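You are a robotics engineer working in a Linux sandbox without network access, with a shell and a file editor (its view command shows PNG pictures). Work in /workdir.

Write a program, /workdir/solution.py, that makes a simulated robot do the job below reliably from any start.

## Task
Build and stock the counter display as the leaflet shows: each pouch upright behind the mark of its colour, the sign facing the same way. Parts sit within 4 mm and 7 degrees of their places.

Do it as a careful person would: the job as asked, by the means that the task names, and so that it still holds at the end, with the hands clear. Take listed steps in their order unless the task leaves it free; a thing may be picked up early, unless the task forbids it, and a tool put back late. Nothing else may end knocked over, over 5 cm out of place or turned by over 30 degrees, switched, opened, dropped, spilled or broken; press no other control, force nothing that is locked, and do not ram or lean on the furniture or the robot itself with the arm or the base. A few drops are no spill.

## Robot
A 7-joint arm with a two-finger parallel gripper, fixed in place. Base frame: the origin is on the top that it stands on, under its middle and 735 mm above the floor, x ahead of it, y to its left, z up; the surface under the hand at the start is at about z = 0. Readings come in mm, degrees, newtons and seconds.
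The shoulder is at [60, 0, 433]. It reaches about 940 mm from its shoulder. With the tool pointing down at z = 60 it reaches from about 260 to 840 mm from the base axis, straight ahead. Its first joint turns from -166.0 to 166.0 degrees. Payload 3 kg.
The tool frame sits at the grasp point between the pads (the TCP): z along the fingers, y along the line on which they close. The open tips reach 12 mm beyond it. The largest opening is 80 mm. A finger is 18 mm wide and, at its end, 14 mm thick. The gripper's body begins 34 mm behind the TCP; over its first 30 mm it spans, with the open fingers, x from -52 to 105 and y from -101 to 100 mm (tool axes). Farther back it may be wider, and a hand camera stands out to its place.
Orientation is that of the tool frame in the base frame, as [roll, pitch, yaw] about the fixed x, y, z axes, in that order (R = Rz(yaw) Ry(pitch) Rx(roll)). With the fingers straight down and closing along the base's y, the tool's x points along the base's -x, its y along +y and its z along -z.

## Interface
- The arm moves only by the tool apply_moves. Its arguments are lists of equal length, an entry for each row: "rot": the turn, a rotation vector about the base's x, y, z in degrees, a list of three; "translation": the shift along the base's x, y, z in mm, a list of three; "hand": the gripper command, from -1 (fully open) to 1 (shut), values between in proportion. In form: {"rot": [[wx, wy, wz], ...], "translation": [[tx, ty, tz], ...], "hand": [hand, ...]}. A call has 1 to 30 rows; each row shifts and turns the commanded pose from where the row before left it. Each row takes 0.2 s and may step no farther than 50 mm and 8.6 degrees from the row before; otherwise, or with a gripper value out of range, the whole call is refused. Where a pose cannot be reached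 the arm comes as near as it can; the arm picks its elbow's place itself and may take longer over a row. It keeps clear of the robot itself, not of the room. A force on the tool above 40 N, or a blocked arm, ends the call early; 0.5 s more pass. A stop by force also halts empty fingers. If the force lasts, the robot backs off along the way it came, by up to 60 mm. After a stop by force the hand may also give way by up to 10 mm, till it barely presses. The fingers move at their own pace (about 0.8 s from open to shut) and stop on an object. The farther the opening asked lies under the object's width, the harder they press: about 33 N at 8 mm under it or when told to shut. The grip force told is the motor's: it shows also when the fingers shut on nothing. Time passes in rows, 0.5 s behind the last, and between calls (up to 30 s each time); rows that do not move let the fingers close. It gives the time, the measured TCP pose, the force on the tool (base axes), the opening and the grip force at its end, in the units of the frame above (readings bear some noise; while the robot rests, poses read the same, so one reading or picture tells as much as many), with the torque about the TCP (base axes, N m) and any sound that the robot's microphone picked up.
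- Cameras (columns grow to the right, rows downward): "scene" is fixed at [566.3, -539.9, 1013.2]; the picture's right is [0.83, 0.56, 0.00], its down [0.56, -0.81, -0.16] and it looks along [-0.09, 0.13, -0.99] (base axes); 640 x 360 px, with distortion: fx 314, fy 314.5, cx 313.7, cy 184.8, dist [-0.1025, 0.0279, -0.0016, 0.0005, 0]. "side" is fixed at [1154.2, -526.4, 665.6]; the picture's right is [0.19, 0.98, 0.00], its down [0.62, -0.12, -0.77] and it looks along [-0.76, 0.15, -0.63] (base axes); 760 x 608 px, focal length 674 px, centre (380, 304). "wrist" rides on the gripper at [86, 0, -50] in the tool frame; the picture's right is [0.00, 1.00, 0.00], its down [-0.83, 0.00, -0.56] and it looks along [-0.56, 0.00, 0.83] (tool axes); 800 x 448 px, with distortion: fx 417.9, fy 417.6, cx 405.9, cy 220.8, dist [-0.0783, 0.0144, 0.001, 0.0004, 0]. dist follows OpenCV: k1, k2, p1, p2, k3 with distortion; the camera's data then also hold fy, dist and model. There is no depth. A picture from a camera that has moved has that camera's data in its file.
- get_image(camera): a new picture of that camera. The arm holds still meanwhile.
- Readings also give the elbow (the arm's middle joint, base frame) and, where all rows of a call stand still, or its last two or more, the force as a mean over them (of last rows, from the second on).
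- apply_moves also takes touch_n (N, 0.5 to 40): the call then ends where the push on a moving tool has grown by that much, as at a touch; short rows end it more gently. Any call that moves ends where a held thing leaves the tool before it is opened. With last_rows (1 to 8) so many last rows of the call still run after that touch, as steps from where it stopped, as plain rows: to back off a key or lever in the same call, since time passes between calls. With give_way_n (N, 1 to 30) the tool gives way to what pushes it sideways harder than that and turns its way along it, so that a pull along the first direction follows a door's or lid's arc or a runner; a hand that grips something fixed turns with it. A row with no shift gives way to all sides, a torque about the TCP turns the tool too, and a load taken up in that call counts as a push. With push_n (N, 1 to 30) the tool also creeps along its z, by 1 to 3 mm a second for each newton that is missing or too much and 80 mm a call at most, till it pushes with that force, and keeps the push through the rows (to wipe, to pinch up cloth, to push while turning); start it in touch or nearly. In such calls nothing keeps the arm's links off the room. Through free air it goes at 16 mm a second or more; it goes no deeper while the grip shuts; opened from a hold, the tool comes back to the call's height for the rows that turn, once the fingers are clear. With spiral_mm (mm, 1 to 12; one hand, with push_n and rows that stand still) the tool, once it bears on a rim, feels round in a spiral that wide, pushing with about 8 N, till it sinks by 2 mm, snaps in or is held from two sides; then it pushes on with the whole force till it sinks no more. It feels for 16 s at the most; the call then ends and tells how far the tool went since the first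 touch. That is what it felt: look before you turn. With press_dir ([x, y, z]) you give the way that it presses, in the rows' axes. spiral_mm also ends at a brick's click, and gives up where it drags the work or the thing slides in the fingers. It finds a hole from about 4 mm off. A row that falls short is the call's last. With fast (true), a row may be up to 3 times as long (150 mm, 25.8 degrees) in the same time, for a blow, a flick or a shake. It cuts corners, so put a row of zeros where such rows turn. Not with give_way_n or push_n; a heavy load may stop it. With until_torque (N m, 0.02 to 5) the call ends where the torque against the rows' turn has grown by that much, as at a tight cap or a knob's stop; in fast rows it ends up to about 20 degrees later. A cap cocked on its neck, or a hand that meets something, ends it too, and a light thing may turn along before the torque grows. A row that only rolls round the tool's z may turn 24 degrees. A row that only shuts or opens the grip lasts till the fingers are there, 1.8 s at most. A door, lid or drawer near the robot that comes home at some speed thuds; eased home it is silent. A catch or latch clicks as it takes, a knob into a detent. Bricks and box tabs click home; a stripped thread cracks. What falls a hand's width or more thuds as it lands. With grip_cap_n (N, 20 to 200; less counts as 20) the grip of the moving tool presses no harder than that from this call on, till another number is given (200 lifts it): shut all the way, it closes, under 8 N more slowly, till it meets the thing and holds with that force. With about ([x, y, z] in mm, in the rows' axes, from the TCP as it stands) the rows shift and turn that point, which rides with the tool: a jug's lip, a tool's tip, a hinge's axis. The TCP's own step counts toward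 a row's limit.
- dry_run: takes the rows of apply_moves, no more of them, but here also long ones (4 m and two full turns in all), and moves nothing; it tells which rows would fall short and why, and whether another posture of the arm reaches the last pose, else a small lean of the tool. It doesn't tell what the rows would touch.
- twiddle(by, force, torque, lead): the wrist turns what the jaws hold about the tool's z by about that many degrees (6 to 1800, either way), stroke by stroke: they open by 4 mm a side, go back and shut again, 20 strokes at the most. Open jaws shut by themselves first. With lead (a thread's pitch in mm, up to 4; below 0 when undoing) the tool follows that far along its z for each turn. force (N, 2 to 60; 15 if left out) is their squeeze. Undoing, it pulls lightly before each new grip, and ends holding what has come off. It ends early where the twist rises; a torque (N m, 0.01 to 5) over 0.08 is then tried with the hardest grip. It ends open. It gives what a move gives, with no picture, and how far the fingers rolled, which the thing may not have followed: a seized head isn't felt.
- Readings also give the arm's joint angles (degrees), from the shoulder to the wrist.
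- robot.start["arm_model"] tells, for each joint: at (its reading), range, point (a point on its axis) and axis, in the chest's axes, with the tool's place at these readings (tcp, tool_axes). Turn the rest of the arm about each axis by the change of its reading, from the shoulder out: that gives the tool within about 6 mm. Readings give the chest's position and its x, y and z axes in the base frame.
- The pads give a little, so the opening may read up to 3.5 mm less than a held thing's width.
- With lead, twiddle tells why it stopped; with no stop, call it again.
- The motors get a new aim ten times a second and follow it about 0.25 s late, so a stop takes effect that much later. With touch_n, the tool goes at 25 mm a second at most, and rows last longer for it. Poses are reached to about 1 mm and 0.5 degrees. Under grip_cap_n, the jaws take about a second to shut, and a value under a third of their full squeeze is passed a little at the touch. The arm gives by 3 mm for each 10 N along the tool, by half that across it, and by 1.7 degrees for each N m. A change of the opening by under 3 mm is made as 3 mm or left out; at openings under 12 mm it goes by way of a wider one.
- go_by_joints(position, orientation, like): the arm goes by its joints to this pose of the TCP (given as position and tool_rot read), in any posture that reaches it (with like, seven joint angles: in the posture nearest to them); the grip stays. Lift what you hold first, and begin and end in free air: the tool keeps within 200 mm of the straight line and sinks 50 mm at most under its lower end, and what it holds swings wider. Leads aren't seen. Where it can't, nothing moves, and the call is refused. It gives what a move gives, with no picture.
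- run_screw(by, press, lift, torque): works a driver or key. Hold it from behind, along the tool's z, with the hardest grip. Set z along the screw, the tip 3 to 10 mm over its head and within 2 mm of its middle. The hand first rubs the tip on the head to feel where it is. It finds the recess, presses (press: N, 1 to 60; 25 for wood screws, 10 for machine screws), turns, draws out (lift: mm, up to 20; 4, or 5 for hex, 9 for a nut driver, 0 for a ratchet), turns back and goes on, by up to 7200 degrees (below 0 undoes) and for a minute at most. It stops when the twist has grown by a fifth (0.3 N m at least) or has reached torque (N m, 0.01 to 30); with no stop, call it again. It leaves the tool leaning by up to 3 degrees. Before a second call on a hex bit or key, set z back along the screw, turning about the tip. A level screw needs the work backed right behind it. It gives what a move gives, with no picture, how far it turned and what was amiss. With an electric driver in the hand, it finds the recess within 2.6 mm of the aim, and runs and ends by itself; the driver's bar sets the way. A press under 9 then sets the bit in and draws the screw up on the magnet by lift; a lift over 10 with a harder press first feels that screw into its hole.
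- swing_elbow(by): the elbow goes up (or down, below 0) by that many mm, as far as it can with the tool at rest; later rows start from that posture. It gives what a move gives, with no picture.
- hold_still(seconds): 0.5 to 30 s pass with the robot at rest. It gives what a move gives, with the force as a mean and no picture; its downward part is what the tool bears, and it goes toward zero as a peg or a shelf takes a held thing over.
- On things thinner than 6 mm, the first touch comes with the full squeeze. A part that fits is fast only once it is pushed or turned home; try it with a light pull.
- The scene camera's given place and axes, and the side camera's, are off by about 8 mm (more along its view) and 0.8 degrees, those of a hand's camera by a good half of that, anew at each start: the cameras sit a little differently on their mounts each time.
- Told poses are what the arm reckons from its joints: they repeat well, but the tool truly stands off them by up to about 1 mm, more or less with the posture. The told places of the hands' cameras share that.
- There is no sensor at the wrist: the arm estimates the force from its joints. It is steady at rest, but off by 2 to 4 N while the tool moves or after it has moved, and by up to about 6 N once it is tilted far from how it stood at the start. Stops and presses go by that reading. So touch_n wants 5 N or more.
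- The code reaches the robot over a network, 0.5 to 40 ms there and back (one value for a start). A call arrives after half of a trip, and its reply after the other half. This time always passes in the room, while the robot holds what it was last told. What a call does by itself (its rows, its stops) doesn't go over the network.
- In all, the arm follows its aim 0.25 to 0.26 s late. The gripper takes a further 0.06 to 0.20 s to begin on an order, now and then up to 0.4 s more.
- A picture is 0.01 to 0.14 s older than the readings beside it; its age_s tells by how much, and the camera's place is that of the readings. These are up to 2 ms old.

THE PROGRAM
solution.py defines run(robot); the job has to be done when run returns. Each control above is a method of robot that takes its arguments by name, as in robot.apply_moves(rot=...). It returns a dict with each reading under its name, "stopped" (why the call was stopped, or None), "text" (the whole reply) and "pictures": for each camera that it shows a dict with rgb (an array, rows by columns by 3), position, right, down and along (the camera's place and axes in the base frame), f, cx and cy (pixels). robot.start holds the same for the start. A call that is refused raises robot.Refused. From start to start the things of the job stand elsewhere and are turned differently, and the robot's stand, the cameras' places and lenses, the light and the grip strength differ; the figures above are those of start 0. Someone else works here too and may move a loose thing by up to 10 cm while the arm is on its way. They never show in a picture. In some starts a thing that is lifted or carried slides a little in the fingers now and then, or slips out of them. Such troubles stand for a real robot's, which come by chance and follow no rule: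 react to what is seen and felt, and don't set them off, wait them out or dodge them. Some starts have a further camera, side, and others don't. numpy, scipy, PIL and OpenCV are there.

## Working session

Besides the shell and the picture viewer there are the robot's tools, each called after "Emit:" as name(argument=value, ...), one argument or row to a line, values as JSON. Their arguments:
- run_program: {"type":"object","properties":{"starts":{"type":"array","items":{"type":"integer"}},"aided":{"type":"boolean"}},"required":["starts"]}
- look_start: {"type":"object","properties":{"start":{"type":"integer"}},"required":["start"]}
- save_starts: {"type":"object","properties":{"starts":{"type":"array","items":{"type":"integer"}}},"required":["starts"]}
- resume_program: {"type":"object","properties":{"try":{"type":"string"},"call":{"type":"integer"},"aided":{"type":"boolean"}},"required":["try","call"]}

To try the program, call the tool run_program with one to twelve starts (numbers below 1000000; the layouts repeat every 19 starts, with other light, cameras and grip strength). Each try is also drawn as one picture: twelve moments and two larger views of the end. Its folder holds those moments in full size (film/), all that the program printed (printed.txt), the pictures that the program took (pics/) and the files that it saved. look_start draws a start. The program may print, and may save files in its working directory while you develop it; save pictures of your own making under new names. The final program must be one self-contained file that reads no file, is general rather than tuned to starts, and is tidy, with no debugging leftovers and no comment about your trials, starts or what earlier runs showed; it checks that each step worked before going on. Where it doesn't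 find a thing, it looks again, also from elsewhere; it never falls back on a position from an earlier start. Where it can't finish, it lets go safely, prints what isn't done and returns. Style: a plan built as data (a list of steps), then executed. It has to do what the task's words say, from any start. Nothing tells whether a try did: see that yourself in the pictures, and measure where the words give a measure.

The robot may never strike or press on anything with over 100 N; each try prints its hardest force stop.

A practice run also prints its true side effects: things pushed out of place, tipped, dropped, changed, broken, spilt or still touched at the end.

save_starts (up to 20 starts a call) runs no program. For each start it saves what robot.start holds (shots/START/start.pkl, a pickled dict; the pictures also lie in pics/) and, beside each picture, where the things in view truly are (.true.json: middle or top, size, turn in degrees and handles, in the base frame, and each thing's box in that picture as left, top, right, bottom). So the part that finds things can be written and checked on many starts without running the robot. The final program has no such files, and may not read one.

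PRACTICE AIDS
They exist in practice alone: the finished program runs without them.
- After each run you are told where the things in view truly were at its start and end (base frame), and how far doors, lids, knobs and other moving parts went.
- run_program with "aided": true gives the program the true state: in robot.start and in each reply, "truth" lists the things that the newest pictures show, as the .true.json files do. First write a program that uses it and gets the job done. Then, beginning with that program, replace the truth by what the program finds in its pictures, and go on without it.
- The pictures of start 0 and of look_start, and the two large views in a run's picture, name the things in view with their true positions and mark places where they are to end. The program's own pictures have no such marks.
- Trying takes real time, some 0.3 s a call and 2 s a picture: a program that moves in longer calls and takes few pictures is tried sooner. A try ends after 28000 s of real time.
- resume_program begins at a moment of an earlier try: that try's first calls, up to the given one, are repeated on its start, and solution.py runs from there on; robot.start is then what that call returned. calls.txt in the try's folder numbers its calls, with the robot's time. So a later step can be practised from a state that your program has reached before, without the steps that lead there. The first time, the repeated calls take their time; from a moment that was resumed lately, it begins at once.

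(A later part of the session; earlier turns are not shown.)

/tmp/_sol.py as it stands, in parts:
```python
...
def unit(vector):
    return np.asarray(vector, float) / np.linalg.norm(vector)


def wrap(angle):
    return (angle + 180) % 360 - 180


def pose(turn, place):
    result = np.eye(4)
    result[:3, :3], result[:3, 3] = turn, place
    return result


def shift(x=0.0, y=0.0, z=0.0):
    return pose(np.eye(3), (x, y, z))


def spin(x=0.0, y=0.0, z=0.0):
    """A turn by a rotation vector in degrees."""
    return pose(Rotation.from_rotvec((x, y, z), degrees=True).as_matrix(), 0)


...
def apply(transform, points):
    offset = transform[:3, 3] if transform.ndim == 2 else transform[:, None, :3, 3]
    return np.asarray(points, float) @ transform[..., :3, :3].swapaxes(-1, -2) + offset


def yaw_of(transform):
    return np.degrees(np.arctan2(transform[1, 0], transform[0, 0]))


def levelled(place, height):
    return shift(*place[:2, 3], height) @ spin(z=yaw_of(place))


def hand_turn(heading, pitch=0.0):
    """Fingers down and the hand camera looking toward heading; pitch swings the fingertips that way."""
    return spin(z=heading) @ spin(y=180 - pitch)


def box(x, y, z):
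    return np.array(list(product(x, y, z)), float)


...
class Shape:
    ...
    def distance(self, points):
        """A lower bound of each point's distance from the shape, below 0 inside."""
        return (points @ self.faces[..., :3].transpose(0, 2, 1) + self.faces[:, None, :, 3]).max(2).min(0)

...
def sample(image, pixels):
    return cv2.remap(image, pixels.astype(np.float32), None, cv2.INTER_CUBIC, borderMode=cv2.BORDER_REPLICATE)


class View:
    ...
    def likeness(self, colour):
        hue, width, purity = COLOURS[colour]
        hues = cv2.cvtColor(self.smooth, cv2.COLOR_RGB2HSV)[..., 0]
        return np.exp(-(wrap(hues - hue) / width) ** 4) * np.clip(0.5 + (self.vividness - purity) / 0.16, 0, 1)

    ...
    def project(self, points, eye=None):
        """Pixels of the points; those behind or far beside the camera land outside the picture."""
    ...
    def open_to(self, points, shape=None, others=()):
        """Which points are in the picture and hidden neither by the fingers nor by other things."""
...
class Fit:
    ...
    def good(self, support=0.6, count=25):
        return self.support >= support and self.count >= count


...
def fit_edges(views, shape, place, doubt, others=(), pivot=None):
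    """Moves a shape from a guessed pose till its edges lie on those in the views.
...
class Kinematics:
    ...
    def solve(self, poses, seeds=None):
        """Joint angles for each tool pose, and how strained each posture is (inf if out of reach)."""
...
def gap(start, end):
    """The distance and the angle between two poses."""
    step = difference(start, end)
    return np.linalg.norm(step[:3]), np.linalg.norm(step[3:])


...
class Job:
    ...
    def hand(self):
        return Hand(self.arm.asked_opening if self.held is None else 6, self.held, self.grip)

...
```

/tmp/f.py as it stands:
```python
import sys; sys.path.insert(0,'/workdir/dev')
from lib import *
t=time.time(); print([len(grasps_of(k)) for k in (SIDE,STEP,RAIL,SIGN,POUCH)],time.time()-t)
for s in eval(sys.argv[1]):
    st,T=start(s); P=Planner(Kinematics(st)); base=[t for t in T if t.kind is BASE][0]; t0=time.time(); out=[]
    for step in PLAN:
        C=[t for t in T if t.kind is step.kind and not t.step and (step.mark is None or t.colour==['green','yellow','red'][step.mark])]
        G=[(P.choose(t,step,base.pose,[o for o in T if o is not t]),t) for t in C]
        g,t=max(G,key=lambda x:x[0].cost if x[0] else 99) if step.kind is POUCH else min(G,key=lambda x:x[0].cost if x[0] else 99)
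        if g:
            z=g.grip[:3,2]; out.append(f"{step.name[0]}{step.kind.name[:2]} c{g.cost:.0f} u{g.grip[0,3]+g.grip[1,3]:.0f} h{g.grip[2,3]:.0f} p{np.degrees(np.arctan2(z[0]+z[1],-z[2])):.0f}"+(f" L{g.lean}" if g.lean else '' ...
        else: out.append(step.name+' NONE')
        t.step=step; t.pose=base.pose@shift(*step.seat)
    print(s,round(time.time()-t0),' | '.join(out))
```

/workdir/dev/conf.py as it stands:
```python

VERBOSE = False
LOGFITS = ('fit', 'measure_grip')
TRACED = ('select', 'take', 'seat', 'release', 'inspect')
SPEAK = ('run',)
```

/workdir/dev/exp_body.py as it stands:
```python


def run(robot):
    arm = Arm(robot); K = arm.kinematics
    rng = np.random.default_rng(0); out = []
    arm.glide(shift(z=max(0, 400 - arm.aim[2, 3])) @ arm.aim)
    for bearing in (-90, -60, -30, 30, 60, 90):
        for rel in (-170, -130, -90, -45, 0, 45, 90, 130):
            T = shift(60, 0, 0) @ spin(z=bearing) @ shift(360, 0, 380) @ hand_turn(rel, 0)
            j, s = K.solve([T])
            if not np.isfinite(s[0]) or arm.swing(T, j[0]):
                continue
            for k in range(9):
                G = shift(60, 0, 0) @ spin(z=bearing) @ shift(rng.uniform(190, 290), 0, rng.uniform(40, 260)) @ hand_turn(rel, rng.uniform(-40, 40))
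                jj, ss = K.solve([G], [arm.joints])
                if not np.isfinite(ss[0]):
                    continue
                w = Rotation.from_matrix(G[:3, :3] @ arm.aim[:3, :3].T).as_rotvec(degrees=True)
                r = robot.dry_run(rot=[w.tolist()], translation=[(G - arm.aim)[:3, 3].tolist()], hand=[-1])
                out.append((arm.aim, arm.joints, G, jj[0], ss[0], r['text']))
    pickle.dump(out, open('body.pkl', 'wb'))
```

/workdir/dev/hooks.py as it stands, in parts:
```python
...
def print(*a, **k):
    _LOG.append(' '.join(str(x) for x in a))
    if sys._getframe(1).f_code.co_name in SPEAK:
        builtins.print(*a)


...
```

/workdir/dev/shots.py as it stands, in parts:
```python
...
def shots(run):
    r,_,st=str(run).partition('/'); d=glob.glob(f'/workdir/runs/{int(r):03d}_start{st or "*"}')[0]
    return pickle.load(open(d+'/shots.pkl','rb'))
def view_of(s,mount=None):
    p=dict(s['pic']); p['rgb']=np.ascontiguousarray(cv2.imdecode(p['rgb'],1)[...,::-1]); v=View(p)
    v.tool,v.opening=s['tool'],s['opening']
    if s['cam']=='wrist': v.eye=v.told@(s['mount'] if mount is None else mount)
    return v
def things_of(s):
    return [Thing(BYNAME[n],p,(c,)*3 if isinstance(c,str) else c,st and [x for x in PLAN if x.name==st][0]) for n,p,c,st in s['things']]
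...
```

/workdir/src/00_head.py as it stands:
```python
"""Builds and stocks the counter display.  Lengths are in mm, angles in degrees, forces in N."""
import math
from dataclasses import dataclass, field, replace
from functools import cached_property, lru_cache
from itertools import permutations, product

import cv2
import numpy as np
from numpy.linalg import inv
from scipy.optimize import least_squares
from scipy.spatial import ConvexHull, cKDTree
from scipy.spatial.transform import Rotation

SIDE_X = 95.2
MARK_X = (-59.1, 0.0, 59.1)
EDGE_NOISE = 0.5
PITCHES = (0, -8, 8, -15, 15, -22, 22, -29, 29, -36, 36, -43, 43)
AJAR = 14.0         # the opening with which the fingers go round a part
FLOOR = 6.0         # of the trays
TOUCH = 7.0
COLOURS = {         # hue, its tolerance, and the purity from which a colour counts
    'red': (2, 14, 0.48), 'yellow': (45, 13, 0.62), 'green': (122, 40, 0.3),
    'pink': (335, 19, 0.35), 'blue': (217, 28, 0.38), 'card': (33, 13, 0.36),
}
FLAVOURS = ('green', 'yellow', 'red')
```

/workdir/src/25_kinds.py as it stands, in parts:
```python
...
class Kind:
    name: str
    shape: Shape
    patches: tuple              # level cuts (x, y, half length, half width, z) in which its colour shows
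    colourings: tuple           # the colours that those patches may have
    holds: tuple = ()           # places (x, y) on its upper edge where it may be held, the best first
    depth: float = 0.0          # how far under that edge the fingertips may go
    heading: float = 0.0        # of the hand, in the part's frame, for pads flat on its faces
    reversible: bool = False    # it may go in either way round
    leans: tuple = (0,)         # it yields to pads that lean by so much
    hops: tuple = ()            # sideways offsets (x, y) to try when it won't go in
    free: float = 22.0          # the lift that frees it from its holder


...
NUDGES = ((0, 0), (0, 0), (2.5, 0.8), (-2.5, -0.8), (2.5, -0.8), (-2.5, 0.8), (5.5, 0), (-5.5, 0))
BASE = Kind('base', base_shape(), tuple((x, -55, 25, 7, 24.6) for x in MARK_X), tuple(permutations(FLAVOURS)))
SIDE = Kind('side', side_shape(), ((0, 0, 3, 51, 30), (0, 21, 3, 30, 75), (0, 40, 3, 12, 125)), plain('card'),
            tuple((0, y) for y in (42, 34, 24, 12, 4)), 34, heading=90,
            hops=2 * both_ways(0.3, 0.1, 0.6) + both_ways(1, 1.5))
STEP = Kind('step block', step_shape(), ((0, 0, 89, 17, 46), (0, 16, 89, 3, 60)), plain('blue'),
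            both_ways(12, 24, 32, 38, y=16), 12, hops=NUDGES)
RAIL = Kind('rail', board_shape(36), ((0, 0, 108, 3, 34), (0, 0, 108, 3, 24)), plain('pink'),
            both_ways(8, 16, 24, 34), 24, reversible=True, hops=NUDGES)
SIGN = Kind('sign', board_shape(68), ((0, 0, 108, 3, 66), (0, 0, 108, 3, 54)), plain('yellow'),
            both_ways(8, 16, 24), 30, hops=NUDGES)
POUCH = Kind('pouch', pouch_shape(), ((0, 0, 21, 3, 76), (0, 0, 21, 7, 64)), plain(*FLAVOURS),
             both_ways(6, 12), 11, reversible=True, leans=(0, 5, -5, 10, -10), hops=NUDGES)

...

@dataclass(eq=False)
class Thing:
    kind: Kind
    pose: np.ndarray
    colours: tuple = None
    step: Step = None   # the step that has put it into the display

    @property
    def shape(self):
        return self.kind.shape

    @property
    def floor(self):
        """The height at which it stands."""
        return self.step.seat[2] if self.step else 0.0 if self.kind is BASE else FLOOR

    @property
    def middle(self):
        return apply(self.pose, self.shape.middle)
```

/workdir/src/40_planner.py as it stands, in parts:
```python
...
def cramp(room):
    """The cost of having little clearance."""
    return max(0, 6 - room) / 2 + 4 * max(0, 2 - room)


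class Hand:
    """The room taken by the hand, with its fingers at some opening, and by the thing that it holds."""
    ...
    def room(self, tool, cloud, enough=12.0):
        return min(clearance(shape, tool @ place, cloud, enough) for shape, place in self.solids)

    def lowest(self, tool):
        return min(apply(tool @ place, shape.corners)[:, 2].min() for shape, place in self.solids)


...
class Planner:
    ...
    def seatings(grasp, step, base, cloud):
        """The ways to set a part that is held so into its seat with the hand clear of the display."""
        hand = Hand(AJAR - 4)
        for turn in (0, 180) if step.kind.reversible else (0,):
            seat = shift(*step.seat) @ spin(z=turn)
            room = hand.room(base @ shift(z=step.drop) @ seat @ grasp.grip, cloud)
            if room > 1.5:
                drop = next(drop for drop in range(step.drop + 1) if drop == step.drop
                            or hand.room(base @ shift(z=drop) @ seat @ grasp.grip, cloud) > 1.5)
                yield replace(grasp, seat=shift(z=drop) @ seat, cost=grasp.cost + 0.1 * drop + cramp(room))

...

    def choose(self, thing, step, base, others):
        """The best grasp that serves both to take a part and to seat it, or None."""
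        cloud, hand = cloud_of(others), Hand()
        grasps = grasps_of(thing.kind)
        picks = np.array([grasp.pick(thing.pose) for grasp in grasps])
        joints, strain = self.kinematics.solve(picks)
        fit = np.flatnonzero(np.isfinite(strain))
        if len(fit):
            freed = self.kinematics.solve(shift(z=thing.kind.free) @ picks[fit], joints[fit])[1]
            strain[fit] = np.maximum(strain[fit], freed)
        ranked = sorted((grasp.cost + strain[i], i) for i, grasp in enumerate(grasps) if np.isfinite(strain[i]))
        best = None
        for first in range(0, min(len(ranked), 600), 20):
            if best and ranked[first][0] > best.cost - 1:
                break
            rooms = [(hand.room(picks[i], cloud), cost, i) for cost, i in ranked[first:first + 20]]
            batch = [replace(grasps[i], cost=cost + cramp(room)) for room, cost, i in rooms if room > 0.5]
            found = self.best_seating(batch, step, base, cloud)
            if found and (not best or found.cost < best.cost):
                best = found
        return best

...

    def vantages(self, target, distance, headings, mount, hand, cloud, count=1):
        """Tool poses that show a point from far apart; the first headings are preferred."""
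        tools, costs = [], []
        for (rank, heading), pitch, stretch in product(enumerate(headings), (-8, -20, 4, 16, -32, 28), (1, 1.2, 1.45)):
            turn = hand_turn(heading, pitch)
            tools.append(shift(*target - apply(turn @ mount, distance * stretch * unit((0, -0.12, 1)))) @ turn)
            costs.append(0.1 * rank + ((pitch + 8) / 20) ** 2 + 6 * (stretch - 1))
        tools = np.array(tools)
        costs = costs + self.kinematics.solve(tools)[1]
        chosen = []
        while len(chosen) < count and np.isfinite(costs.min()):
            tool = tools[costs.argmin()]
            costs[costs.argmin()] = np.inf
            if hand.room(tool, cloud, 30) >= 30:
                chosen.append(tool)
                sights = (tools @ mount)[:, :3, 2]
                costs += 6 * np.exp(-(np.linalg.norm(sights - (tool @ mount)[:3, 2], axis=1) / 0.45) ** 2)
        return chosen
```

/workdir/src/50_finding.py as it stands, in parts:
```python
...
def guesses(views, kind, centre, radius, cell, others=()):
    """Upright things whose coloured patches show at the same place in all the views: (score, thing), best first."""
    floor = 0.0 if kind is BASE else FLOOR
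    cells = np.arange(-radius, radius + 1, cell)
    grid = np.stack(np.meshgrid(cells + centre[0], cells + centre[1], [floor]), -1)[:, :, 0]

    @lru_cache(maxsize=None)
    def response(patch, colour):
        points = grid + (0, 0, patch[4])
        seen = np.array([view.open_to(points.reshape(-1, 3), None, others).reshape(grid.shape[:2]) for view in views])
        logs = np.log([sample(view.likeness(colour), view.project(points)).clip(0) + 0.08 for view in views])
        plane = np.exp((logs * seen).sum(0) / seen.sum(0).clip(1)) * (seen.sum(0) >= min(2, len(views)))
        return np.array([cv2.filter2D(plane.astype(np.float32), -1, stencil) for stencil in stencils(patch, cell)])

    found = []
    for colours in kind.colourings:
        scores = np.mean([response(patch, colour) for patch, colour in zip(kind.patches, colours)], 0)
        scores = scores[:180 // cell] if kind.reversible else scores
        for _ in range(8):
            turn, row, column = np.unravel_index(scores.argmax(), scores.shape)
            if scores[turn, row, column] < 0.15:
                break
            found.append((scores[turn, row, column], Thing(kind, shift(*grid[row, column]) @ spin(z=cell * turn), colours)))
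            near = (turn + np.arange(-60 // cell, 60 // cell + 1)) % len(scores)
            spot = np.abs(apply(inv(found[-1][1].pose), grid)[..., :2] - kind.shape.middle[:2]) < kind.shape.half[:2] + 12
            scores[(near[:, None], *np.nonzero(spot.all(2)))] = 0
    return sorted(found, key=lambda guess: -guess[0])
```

View /workdir/runs/013_start8/film.png

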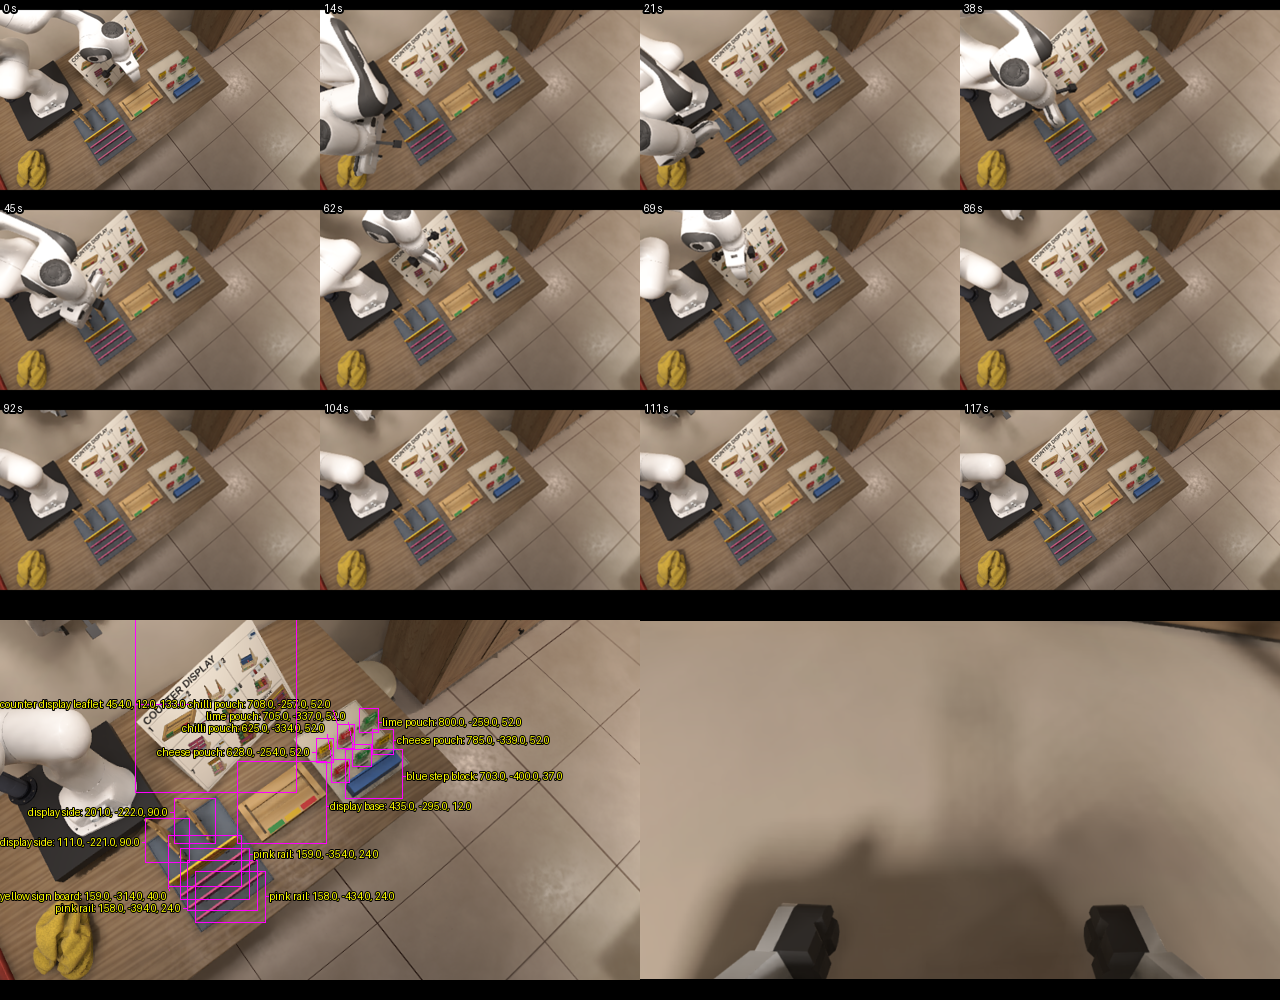

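```bash
cd /workdir; rm dev/exp_body.py; python3 - <<'E'
p='src/00_head.py'; s=open(p).read()
s=s.replace("'yellow': (45, 13, 0.62)","'yellow': (45, 13, 0.57)")
s=s.replace("AJAR = 14.0 ","AJAR = 13.0 ")
s=s.replace("TOUCH = 7.0\n","TOUCH = 7.0\nCRUISE = 300.0      # nothing on the counter, the leaflet included, is this tall\n")
open(p,'w').write(s)

p='src/40_planner.py'; s=open(p).read()
s=s.replace("return max(0, 6 - room) / 2 + 4 * max(0, 2 - room)","return max(0, 4.5 - room) / 2 + 4 * max(0, 2 - room)")
s=s.replace('''    def lowest(self, tool):
        return min(apply(tool @ place, shape.corners)[:, 2].min() for shape, place in self.solids)
''','''    def corners(self, tool):
        return np.vstack([apply(tool @ place, shape.corners) for shape, place in self.solids])

    def lowest(self, tool):
        return self.corners(tool)[:, 2].min()

    def keeps_to(self, tool, target):
        """Whether the hand stays over its work: low down only close to it."""
        corners = self.corners(tool)
        aside = np.linalg.norm(corners[:, :2] - target[:2], axis=1)
        return (aside < np.where(corners[:, 2] > CRUISE - 15, 330, 150 + 0.3 * corners[:, 2])).all()
''')
s=s.replace("hand = Hand(AJAR - 4)","hand = Hand(AJAR - 2)")
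s=s.replace('''    def choose(self, thing, step, base, others):
        """The best grasp that serves both to take a part and to seat it, or None."""''','''    def choose(self, thing, step, base, others, failed):
        """The best grasp that serves both to take a part and to seat it, unlike those that failed, or None."""''')
s=s.replace('''            freed = self.kinematics.solve(shift(z=thing.kind.free) @ picks[fit], joints[fit])[1]
            strain[fit] = np.maximum(strain[fit], freed)
''','''            above = self.kinematics.solve(shift(z=thing.kind.depth + 18) @ picks[fit], joints[fit])[1]
            strain[fit] = np.maximum(strain[fit], above)
        for grip in failed:
            strain += [6 * (np.linalg.norm(gap(grip, grasp.grip)) < 16) for grasp in grasps]
''')
a=s.index("    def vantages(")
s=s[:a]+'''    def vantages(self, target, distance, headings, camera, hand, cloud, count):
        """Tool poses that show a point from far apart; the first headings are preferred.

        camera is the pose, in the tool's frame, whose z runs through where the point is to be in the picture.
        """
        tools, costs = [], []
        for (rank, heading), pitch, stretch in product(enumerate(headings), (-8, -20, 4, 16, -32, 28), (1, 1.2, 1.45)):
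            turn = hand_turn(heading, pitch)
            tools.append(shift(*target - apply(turn @ camera, (0, 0, distance * stretch))) @ turn)
            costs.append(0.1 * rank + ((pitch + 8) / 20) ** 2 + 6 * (stretch - 1))
        tools = np.array(tools)
        costs = costs + self.kinematics.solve(tools)[1]
        sights = (tools @ camera)[:, :3, 2]
        chosen = []
        while len(chosen) < count and np.isfinite(costs.min()):
            best = costs.argmin()
            costs[best] = np.inf
            if hand.keeps_to(tools[best], target) and hand.room(tools[best], cloud, 30) >= 30:
                chosen.append(tools[best])
                costs += 6 * np.exp(-(np.linalg.norm(sights - sights[best], axis=1) / 0.45) ** 2)
        return chosen
'''
open(p,'w').write(s)

p='src/25_kinds.py'; s=open(p).read()
s=s.replace('''    free: float = 22.0          # the lift that frees it from its holder
''','''    pinch: float = 5.5          # the opening when it is held
    sure: float = 0.65          # the share of its edges that proves it to be there
''')
s=s.replace("leans=(0, 5, -5, 10, -10), hops=NUDGES)","leans=(0, 5, -5, 10, -10), hops=NUDGES, pinch=1.1, sure=0.38)")
a=s.index("@dataclass(eq=False)\nclass Thing")
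s=s[:a]+'''@dataclass(eq=False)
class Thing:
    kind: Kind
    pose: np.ndarray
    colours: tuple = None
    step: Step = None       # the step that has put it into the display
    seated: bool = False    # it was seen to sit there as it should

    @property
    def shape(self):
        return self.kind.shape

    @property
    def middle(self):
        return apply(self.pose, self.shape.middle)

    def overlaps(self, other):
        return (other.shape.distance(apply(inv(other.pose) @ self.pose, self.shape.skin)) < 2).mean() > 0.08
'''
open(p,'w').write(s)

p='src/50_finding.py'; s=open(p).read()
s=s.replace("    floor = 0.0 if kind is BASE else FLOOR\n","").replace("cells + centre[1], [floor])","cells + centre[1], [kind.floor])")
s+='''

def facing(views, sign, others):
    """The sign with its red print on its front, or None if neither face shows enough."""
    shares = []
    for side in (-1, 1):
        points = apply(sign.pose, box(np.arange(-80, 80, 2), (3.1 * side,), np.arange(20, 62, 2)))
        reds = [np.zeros(0)]
        for view in views:
            seen = view.open_to(points, None, others)
            if seen.any() and side * unit(view.eye[:3, 3] - sign.middle) @ sign.pose[:3, 1] > 0.2:
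                reds.append(sample(view.likeness('red'), view.project(points[seen])[None])[0])
        reds = np.hstack(reds)
        shares.append(reds.mean() if len(reds) > 300 else None)
    if shares == [None, None]:
        return None
    front, back = (0.025 if share is None else share for share in shares)
    return sign if front > back else replace(sign, pose=sign.pose @ spin(z=180))


def identify(views, kind, centre, known, wanted):
    """The standing parts of a kind, other than the known ones, whose colours and edges the views show."""
    fits = []
    for score, guess in guesses(views, kind, centre, 240, 3, known)[:wanted + 10]:
        if not any(guess.overlaps(other) for other in known):
            fit = fit_edges(views, kind.shape, guess.pose, (4, 4, 0.6, 0.3, 0.3, 3), known)
            if fit.good(kind.sure - 0.1):
                fits.append((fit.support + score, replace(guess, pose=fit.pose)))
    found = []
    for _, thing in sorted(fits, key=lambda fit: -fit[0]):
        if len(found) < wanted and not any(thing.overlaps(other) for other in known + found):
            found.append(thing)
    return found
'''
open(p,'w').write(s)
p='src/25_kinds.py'; s=open(p).read()
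s=s.replace("    pinch: float = 5.5 ","    floor: float = 6.0          # the height at which it stands at first\n    pinch: float = 5.5 ")
s=s.replace("tuple(permutations(FLAVOURS)))","tuple(permutations(FLAVOURS)),\n            floor=0.0)")
open(p,'w').write(s)
p='src/00_head.py'; s=open(p).read()
s=s.replace("FLOOR = 6.0         # of the trays\n","")
open(p,'w').write(s)
E
cat > /tmp/d3.py <<'E'
import sys; sys.path.insert(0,'/workdir/dev')
from shots import *
import builtins
for run in sys.argv[1:]:
    S=shots(run); T=things_of(S[16]); t0=time.time(); known=[t for t in T if t.kind is BASE]; line=run
    for ids,kinds in (((10,11,12),(SIGN,RAIL,SIDE)),((13,14,15),(POUCH,STEP))):
        V=[view_of(S[i]) for i in ids]; c=np.mean([t.middle for t in T if t.kind in kinds],0)
        for kind in kinds:
            F=identify(V,kind,c,known,sum(t.kind is kind for t in T)); known+=F
        for g in [k for k in known if k.kind in kinds]:
            o=[k for k in known if k is not g]
            f=fit_edges(V,g.shape,levelled(g.pose,6),(1.5,1.5,.6,.3,.3,.7),o)
            if g.kind is SIGN:
                sh=[]
                for side in (-1,1):
                    t=[t for t in T if t.kind is SIGN][0]
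                    points = apply(t.pose, box(np.arange(-80, 80, 2), (3.1 * side,), np.arange(20, 62, 2)))
                    r=[sample(v.likeness('red'), v.project(points[v.open_to(points,None,o)])[None])[0] for v in V if v.open_to(points,None,o).any() and side * unit(v.eye[:3, 3] - t.middle) @ t.pose[:3, 1] > 0.2]
                    sh.append('%.3f/%d'%(np.hstack(r).mean(),len(np.hstack(r))) if r else '-')
                line+=' '+str(sh); g=facing(V,g,o) or g
            t=min([t for t in T if t.kind is g.kind],key=lambda t:np.linalg.norm(t.middle-g.middle))
            ok=np.linalg.norm(t.middle-g.middle)<3 and (g.kind is not POUCH or t.colours==g.colours)
            flip=abs(wrap(yaw_of(t.pose)-yaw_of(g.pose)))>90 and not g.kind.reversible
            line+=f" {g.kind.name[:3]}{f.support*100:.0f}{'f' if flip else '' if ok else 'X'}"
    print(line,len(known),'%.0fs'%(time.time()-t0),flush=True)
E
(python3 /tmp/d3.py 8/0 11/1 11/2 11/3 12/4 > /tmp/o1 &  python3 /tmp/d3.py 12/5 12/6 12/7 12/8 12/9 > /tmp/o2; wait); cat /tmp/o1 /tmp/o2
```

```text
8/0 ['0.015/3360', '-'] sig96f rai97 rai95 rai95 sid86 sid84 pou83 pou68 pou68 pou76 pou55 pou68 ste87 14 26s
11/1 ['0.015/1680', '-'] sig96f rai96 rai92 rai91 sid90 sid91 pou73 pou68 pou85 pou68 pou79 pou68 ste85 14 28s
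11/2 ['0.001/1680', '-'] sig95f rai91 rai87 rai83 sid84 sid79 pou58 pou61 pou56 pou64 pou58 pou44 ste89 14 26s
11/3 ['0.012/1680', '0.000/1680'] sig96 rai95 rai92 rai93 sid85 sid88 pou67 pou59 pou65 pou59 pou43 pou45 ste95 14 25s
12/4 ['-', '0.000/1680'] sig98 rai94 rai93 rai92 sid88 sid85 pou69 pou59 pou70 pou59 pou60 pou53 ste90 14 30s
12/5 ['0.004/1680', '0.000/1680'] sig95 rai95 rai92 rai90 sid83 sid88 pou67 pou61 pou62 pou56 pou62 pou48 ste92 14 26s
12/6 ['0.024/1680', '-'] sig96f rai96 rai96 rai91 sid86 pou91 pou70 pou74 pou68 pou63 pou66 ste96 13 27s
12/7 ['0.012/3360', '-'] sig95f rai97 rai94 rai96 sid92 sid82 pou79 pou81 pou76 pou57 pou79 pou80 ste98 14 31s
12/8 ['0.008/3360', '-'] sig98f rai96 rai93 rai96 sid89 sid86 pou84 pou53 pou68 pou55 pou61 pou65 ste86 14 25s
12/9 ['0.004/3360', '-'] sig93f rai90 rai89 rai91 sid79 sid82 pou53 pou58 pou60 pou52 pou53 pou51 ste92 14 28s
```

```bash
cd /workdir; ls; wc -l src/*.py dev/*.py; cat dev/build.sh; cat src/00_head.py src/10_geometry.py
```

```text
__pycache__
dev
pics
runs
shots
solution.py
src
start0
tab.py
   25 src/00_head.py
  193 src/10_geometry.py
  281 src/20_vision.py
   88 src/25_kinds.py
  172 src/30_arm.py
  181 src/40_planner.py
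   79 src/50_finding.py
  232 src/60_job.py
   29 dev/aided.py
    7 dev/base0.py
    5 dev/conf.py
   25 dev/evalpouch.py
   14 dev/evaltrack.py
   30 dev/explib.py
   23 dev/fit0.py
   24 dev/geo.py
  126 dev/hooks.py
   54 dev/kin.py
   29 dev/lib.py
   27 dev/refine.py
   33 dev/shots.py
   15 dev/show.py
 1692 total
#!/bin/bash
# usage: build.sh [final | extra dev files...]
cd /workdir
if [ "$1" = final ]; then cat src/*.py > solution.py; else
{ cat src/*.py; cat dev/conf.py dev/hooks.py; for f in "$@"; do cat dev/$f.py; done; } > solution.py; fi
python3 -m py_compile solution.py && wc -l solution.py
"""Builds and stocks the counter display.  Lengths are in mm, angles in degrees, forces in N."""
import math
from dataclasses import dataclass, field, replace
from functools import cached_property, lru_cache
from itertools import permutations, product

import cv2
import numpy as np
from numpy.linalg import inv
from scipy.optimize import least_squares
from scipy.spatial import ConvexHull, cKDTree
from scipy.spatial.transform import Rotation

SIDE_X = 95.2
MARK_X = (-59.1, 0.0, 59.1)
EDGE_NOISE = 0.5
PITCHES = (0, -8, 8, -15, 15, -22, 22, -29, 29, -36, 36, -43, 43)
AJAR = 13.0         # the opening with which the fingers go round a part
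TOUCH = 7.0
CRUISE = 300.0      # nothing on the counter, the leaflet included, is this tall
COLOURS = {         # hue, its tolerance, and the purity from which a colour counts
    'red': (2, 14, 0.48), 'yellow': (45, 13, 0.57), 'green': (122, 40, 0.3),
    'pink': (335, 19, 0.35), 'blue': (217, 28, 0.38), 'card': (33, 13, 0.36),
}
FLAVOURS = ('green', 'yellow', 'red')


# ---------------------------------------------------------------- geometry

def unit(vector):
    return np.asarray(vector, float) / np.linalg.norm(vector)


def wrap(angle):
    return (angle + 180) % 360 - 180


def pose(turn, place):
    result = np.eye(4)
    result[:3, :3], result[:3, 3] = turn, place
    return result


def shift(x=0.0, y=0.0, z=0.0):
    return pose(np.eye(3), (x, y, z))


def spin(x=0.0, y=0.0, z=0.0):
    """A turn by a rotation vector in degrees."""
    return pose(Rotation.from_rotvec((x, y, z), degrees=True).as_matrix(), 0)


def nudge(change):
    """The pose for a shift and a rotation vector, or the poses for rows of them."""
    change = np.asarray(change, float)
    result = np.tile(np.eye(4), change.shape[:-1] + (1, 1))
    result[..., :3, :3] = Rotation.from_rotvec(change[..., 3:], degrees=True).as_matrix()
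    result[..., :3, 3] = change[..., :3]
    return result


def difference(origin, other):
    """The shift and the turn that lead from one pose to another, in the first one's axes."""
    step = inv(origin) @ other
    return np.r_[step[:3, 3], Rotation.from_matrix(step[:3, :3]).as_rotvec(degrees=True)]


def apply(transform, points):
    offset = transform[:3, 3] if transform.ndim == 2 else transform[:, None, :3, 3]
    return np.asarray(points, float) @ transform[..., :3, :3].swapaxes(-1, -2) + offset


def yaw_of(transform):
    return np.degrees(np.arctan2(transform[1, 0], transform[0, 0]))


def levelled(place, height):
    return shift(*place[:2, 3], height) @ spin(z=yaw_of(place))


def hand_turn(heading, pitch=0.0):
    """Fingers down and the hand camera looking toward heading; pitch swings the fingertips that way."""
    return spin(z=heading) @ spin(y=180 - pitch)


def box(x, y, z):
    return np.array(list(product(x, y, z)), float)


def outline(corners):
    return [(corner, corners[(i + 1) % len(corners)]) for i, corner in enumerate(corners)]


class Shape:
    """Convex solids (for hiding and clearance) and the edges that show in pictures.

    The edges of a labelled shape run counterclockwise round patches of vivid colour.
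    """

    def __init__(self, solids, edges=(), labelled=False):
        self.labelled = labelled
        hulls = [ConvexHull(corners) for corners in solids]
        faces = [np.unique(hull.equations.round(6), axis=0) for hull in hulls]
        self.faces = np.array([np.resize(face, (max(map(len, faces)), 4)) for face in faces])
        self.corners = np.vstack(solids)
        self.middle = (self.corners.min(0) + self.corners.max(0)) / 2
        self.half = self.corners.max(0) - self.middle
        self.radius = np.linalg.norm(self.corners - self.middle, axis=1).max()
        skin = []
        for hull in hulls:
            for a, b, c in hull.points[hull.simplices]:
                count = int(max(np.linalg.norm(b - a), np.linalg.norm(c - a)) / 3) + 1
                u, v = np.array([(i, j) for i in range(count + 1) for j in range(count + 1 - i)]).T / count
                skin.append(a + np.outer(u, b - a) + np.outer(v, c - a))
        skin = np.vstack([self.corners] + skin)
        self.skin = skin[np.unique((skin / 5).round(), axis=0, return_index=True)[1]]
        samples = []
        for number, (a, b) in enumerate(np.array(edges, float)):
            length = np.linalg.norm(b - a)
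            count = max(2, int(length / 3.5))
            for share in (np.arange(count) + 1) / (count + 1):
                samples.append((*(a + share * (b - a)), *(b - a) / length, number))
        samples = np.array(samples).reshape(-1, 7)
        self.points, self.tangents, self.edge_numbers = samples[:, :3], samples[:, 3:6], samples[:, 6]

    def distance(self, points):
        """A lower bound of each point's distance from the shape, below 0 inside."""
        return (points @ self.faces[..., :3].transpose(0, 2, 1) + self.faces[:, None, :, 3]).max(2).min(0)

    def entry(self, eye, points, grown=0.0):
        """At what share of its length each line from the eye to a point enters the shape; inf if it doesn't."""
        near = (self.faces[..., :3] @ eye + self.faces[..., 3] - grown)[:, None]
        far = points @ self.faces[..., :3].transpose(0, 2, 1) + self.faces[:, None, :, 3] - grown
        with np.errstate(divide='ignore', invalid='ignore'):
            crossing = near / (near - far)
        enters = np.where(near > 0, np.where(far > 0, 2, crossing), 0).max(2)
        leaves = np.where((far > 0) & (near <= 0), crossing, 1).min(2)
        return np.where(enters < leaves, enters, np.inf).min(0)


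def extrusion(profile, thickness, axis):
    """An upright profile, drawn out along x (axis 0) or y (axis 1)."""
    def corner(u, z, side):
        return (side * thickness / 2, u, z) if axis == 0 else (u, side * thickness / 2, z)

    sides = outline(profile)
    cuts = sorted({u for u, _ in profile})
    solids = []
    for left, right in zip(cuts, cuts[1:]):
        spans = [sorted(side) for side in sides if min(side)[0] <= left and max(side)[0] >= right]
        solids.append([corner(u, np.interp(u, *zip(*span)), side)
                       for span in spans for u in (left, right) for side in (-1, 1)])
    edges = [(corner(*a, side), corner(*b, side)) for a, b in sides for side in (-1, 1) if math.dist(a, b) > 3]
    edges += [(corner(*a, -1), corner(*a, 1)) for a in profile]
    return Shape(solids, edges)


def side_shape():
    def notch(y, top):
        return [(y - 5.5, top), (y - 3.45, top - 2), (y - 3.45, top - 18),
                (y + 3.45, top - 18), (y + 3.45, top - 2), (y + 5.5, top)]

    notches = notch(-40, 56) + notch(-8, 96) + notch(24, 131.2) + notch(40, 168)
    return extrusion([(-53, 0), (-53, 52.5), (-50, 56)] + notches + [(50, 168), (53, 165), (53, 0)], 6, 0)


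def board_shape(height):
    """A rail or the sign: a board with two notches in its lower edge."""
    half = [(89.3, 0), (91.3, 2), (91.3, 18), (99.5, 18), (99.5, 2), (101.5, 0),
            (110, 0), (110, height - 3), (107, height)]
    return extrusion(half + [(-x, z) for x, z in half[::-1]], 6, 1)


def step_shape():
    return extrusion([(-18.8, 0), (-18.8, 48), (13.2, 48), (13.2, 61.8), (18.8, 61.8), (18.8, 0)], 180.6, 0)


def pouch_shape():
    """The film is clear, so only the two labels give edges."""
    body = box((-27.5, 27.5), (-10.5, 10.5), (0, 56))
    roof = np.vstack([box((-27.5, 27.5), (-10.5, 10.5), (56,)), box((-27.5, 27.5), (-0.4, 0.4), (80,))])
    fin = box((-27.5, 27.5), (-0.4, 0.4), (80, 92))
    label = [(-22, 1, 82), (22, 1, 82), (22, 4.9, 72.2), (22, 9.9, 62.4), (-22, 9.9, 62.4), (-22, 4.9, 72.2)]
    return Shape([body, roof, fin], outline(label) + outline(apply(spin(z=180), label)), labelled=True)


def base_shape():
    inner, outer, end, front, back, top = SIDE_X - 3.4, SIDE_X + 3.4, 53.5, -11.9, 27.9, 24
    solids = [box((-inner, inner), (-66, front), (0, top)), box((-inner, inner), (back, 66), (0, top)),
              box((-inner, inner), (front - 1, back + 1), (0, 16))]
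    edges = outline([(-118, -66, top), (118, -66, top), (118, 66, top), (-118, 66, top)])
    edges += [((-inner, y, z), (inner, y, z)) for y in (front, back) for z in (16, top)]
    for s in (-1, 1):
        solids += [box((s * outer, s * 118), (-66, 66), (0, top))]
        solids += [box((s * (inner - 1), s * (outer + 1)), (y * end, y * 66), (0, top)) for y in (-1, 1)]
        slot = [(inner, front), (inner, -end), (outer, -end), (outer, end), (inner, end), (inner, back)]
        edges += outline([(s * x, y, top) for x, y in slot])[:-1]
    for x in MARK_X:
        edges += outline([(x - 26, -63.6, 24.6), (x + 26, -63.6, 24.6), (x + 26, -46.6, 24.6), (x - 26, -46.6, 24.6)])
    return Shape(solids, edges)


@lru_cache(maxsize=None)
def finger_shape(opening):
    solids = []
    for s in (-1, 1):
        y = s * opening / 2
        solids += [box((-9, 9), (y, y + s * 14), (-8, 12)),
                   np.vstack([box((-9, 9), (y, y + s * 15), (-6,)), box((-11, 11), (y, y + s * 27), (-24, -34))])]
    return Shape(solids)


def palm_shape():
    """The hand without its fingers: body, counter block, wrist, camera and the camera's stalk."""
    camera = apply(shift(86, 0, -50) @ spin(y=-34), box((-17, 17), (-17, 17), (-32, 0)))
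    stalk = np.vstack([box((22,), (-7, 7), (-103, -87)), box((92,), (-7, 7), (-81, -65))])
    return Shape([box((-24, 24), (-101, 100), (-110, -34)), box((-52, -22), (-20, 20), (-95, -34)),
                  box((-50, 50), (-101, 50), (-260, -100)), camera, stalk])
```

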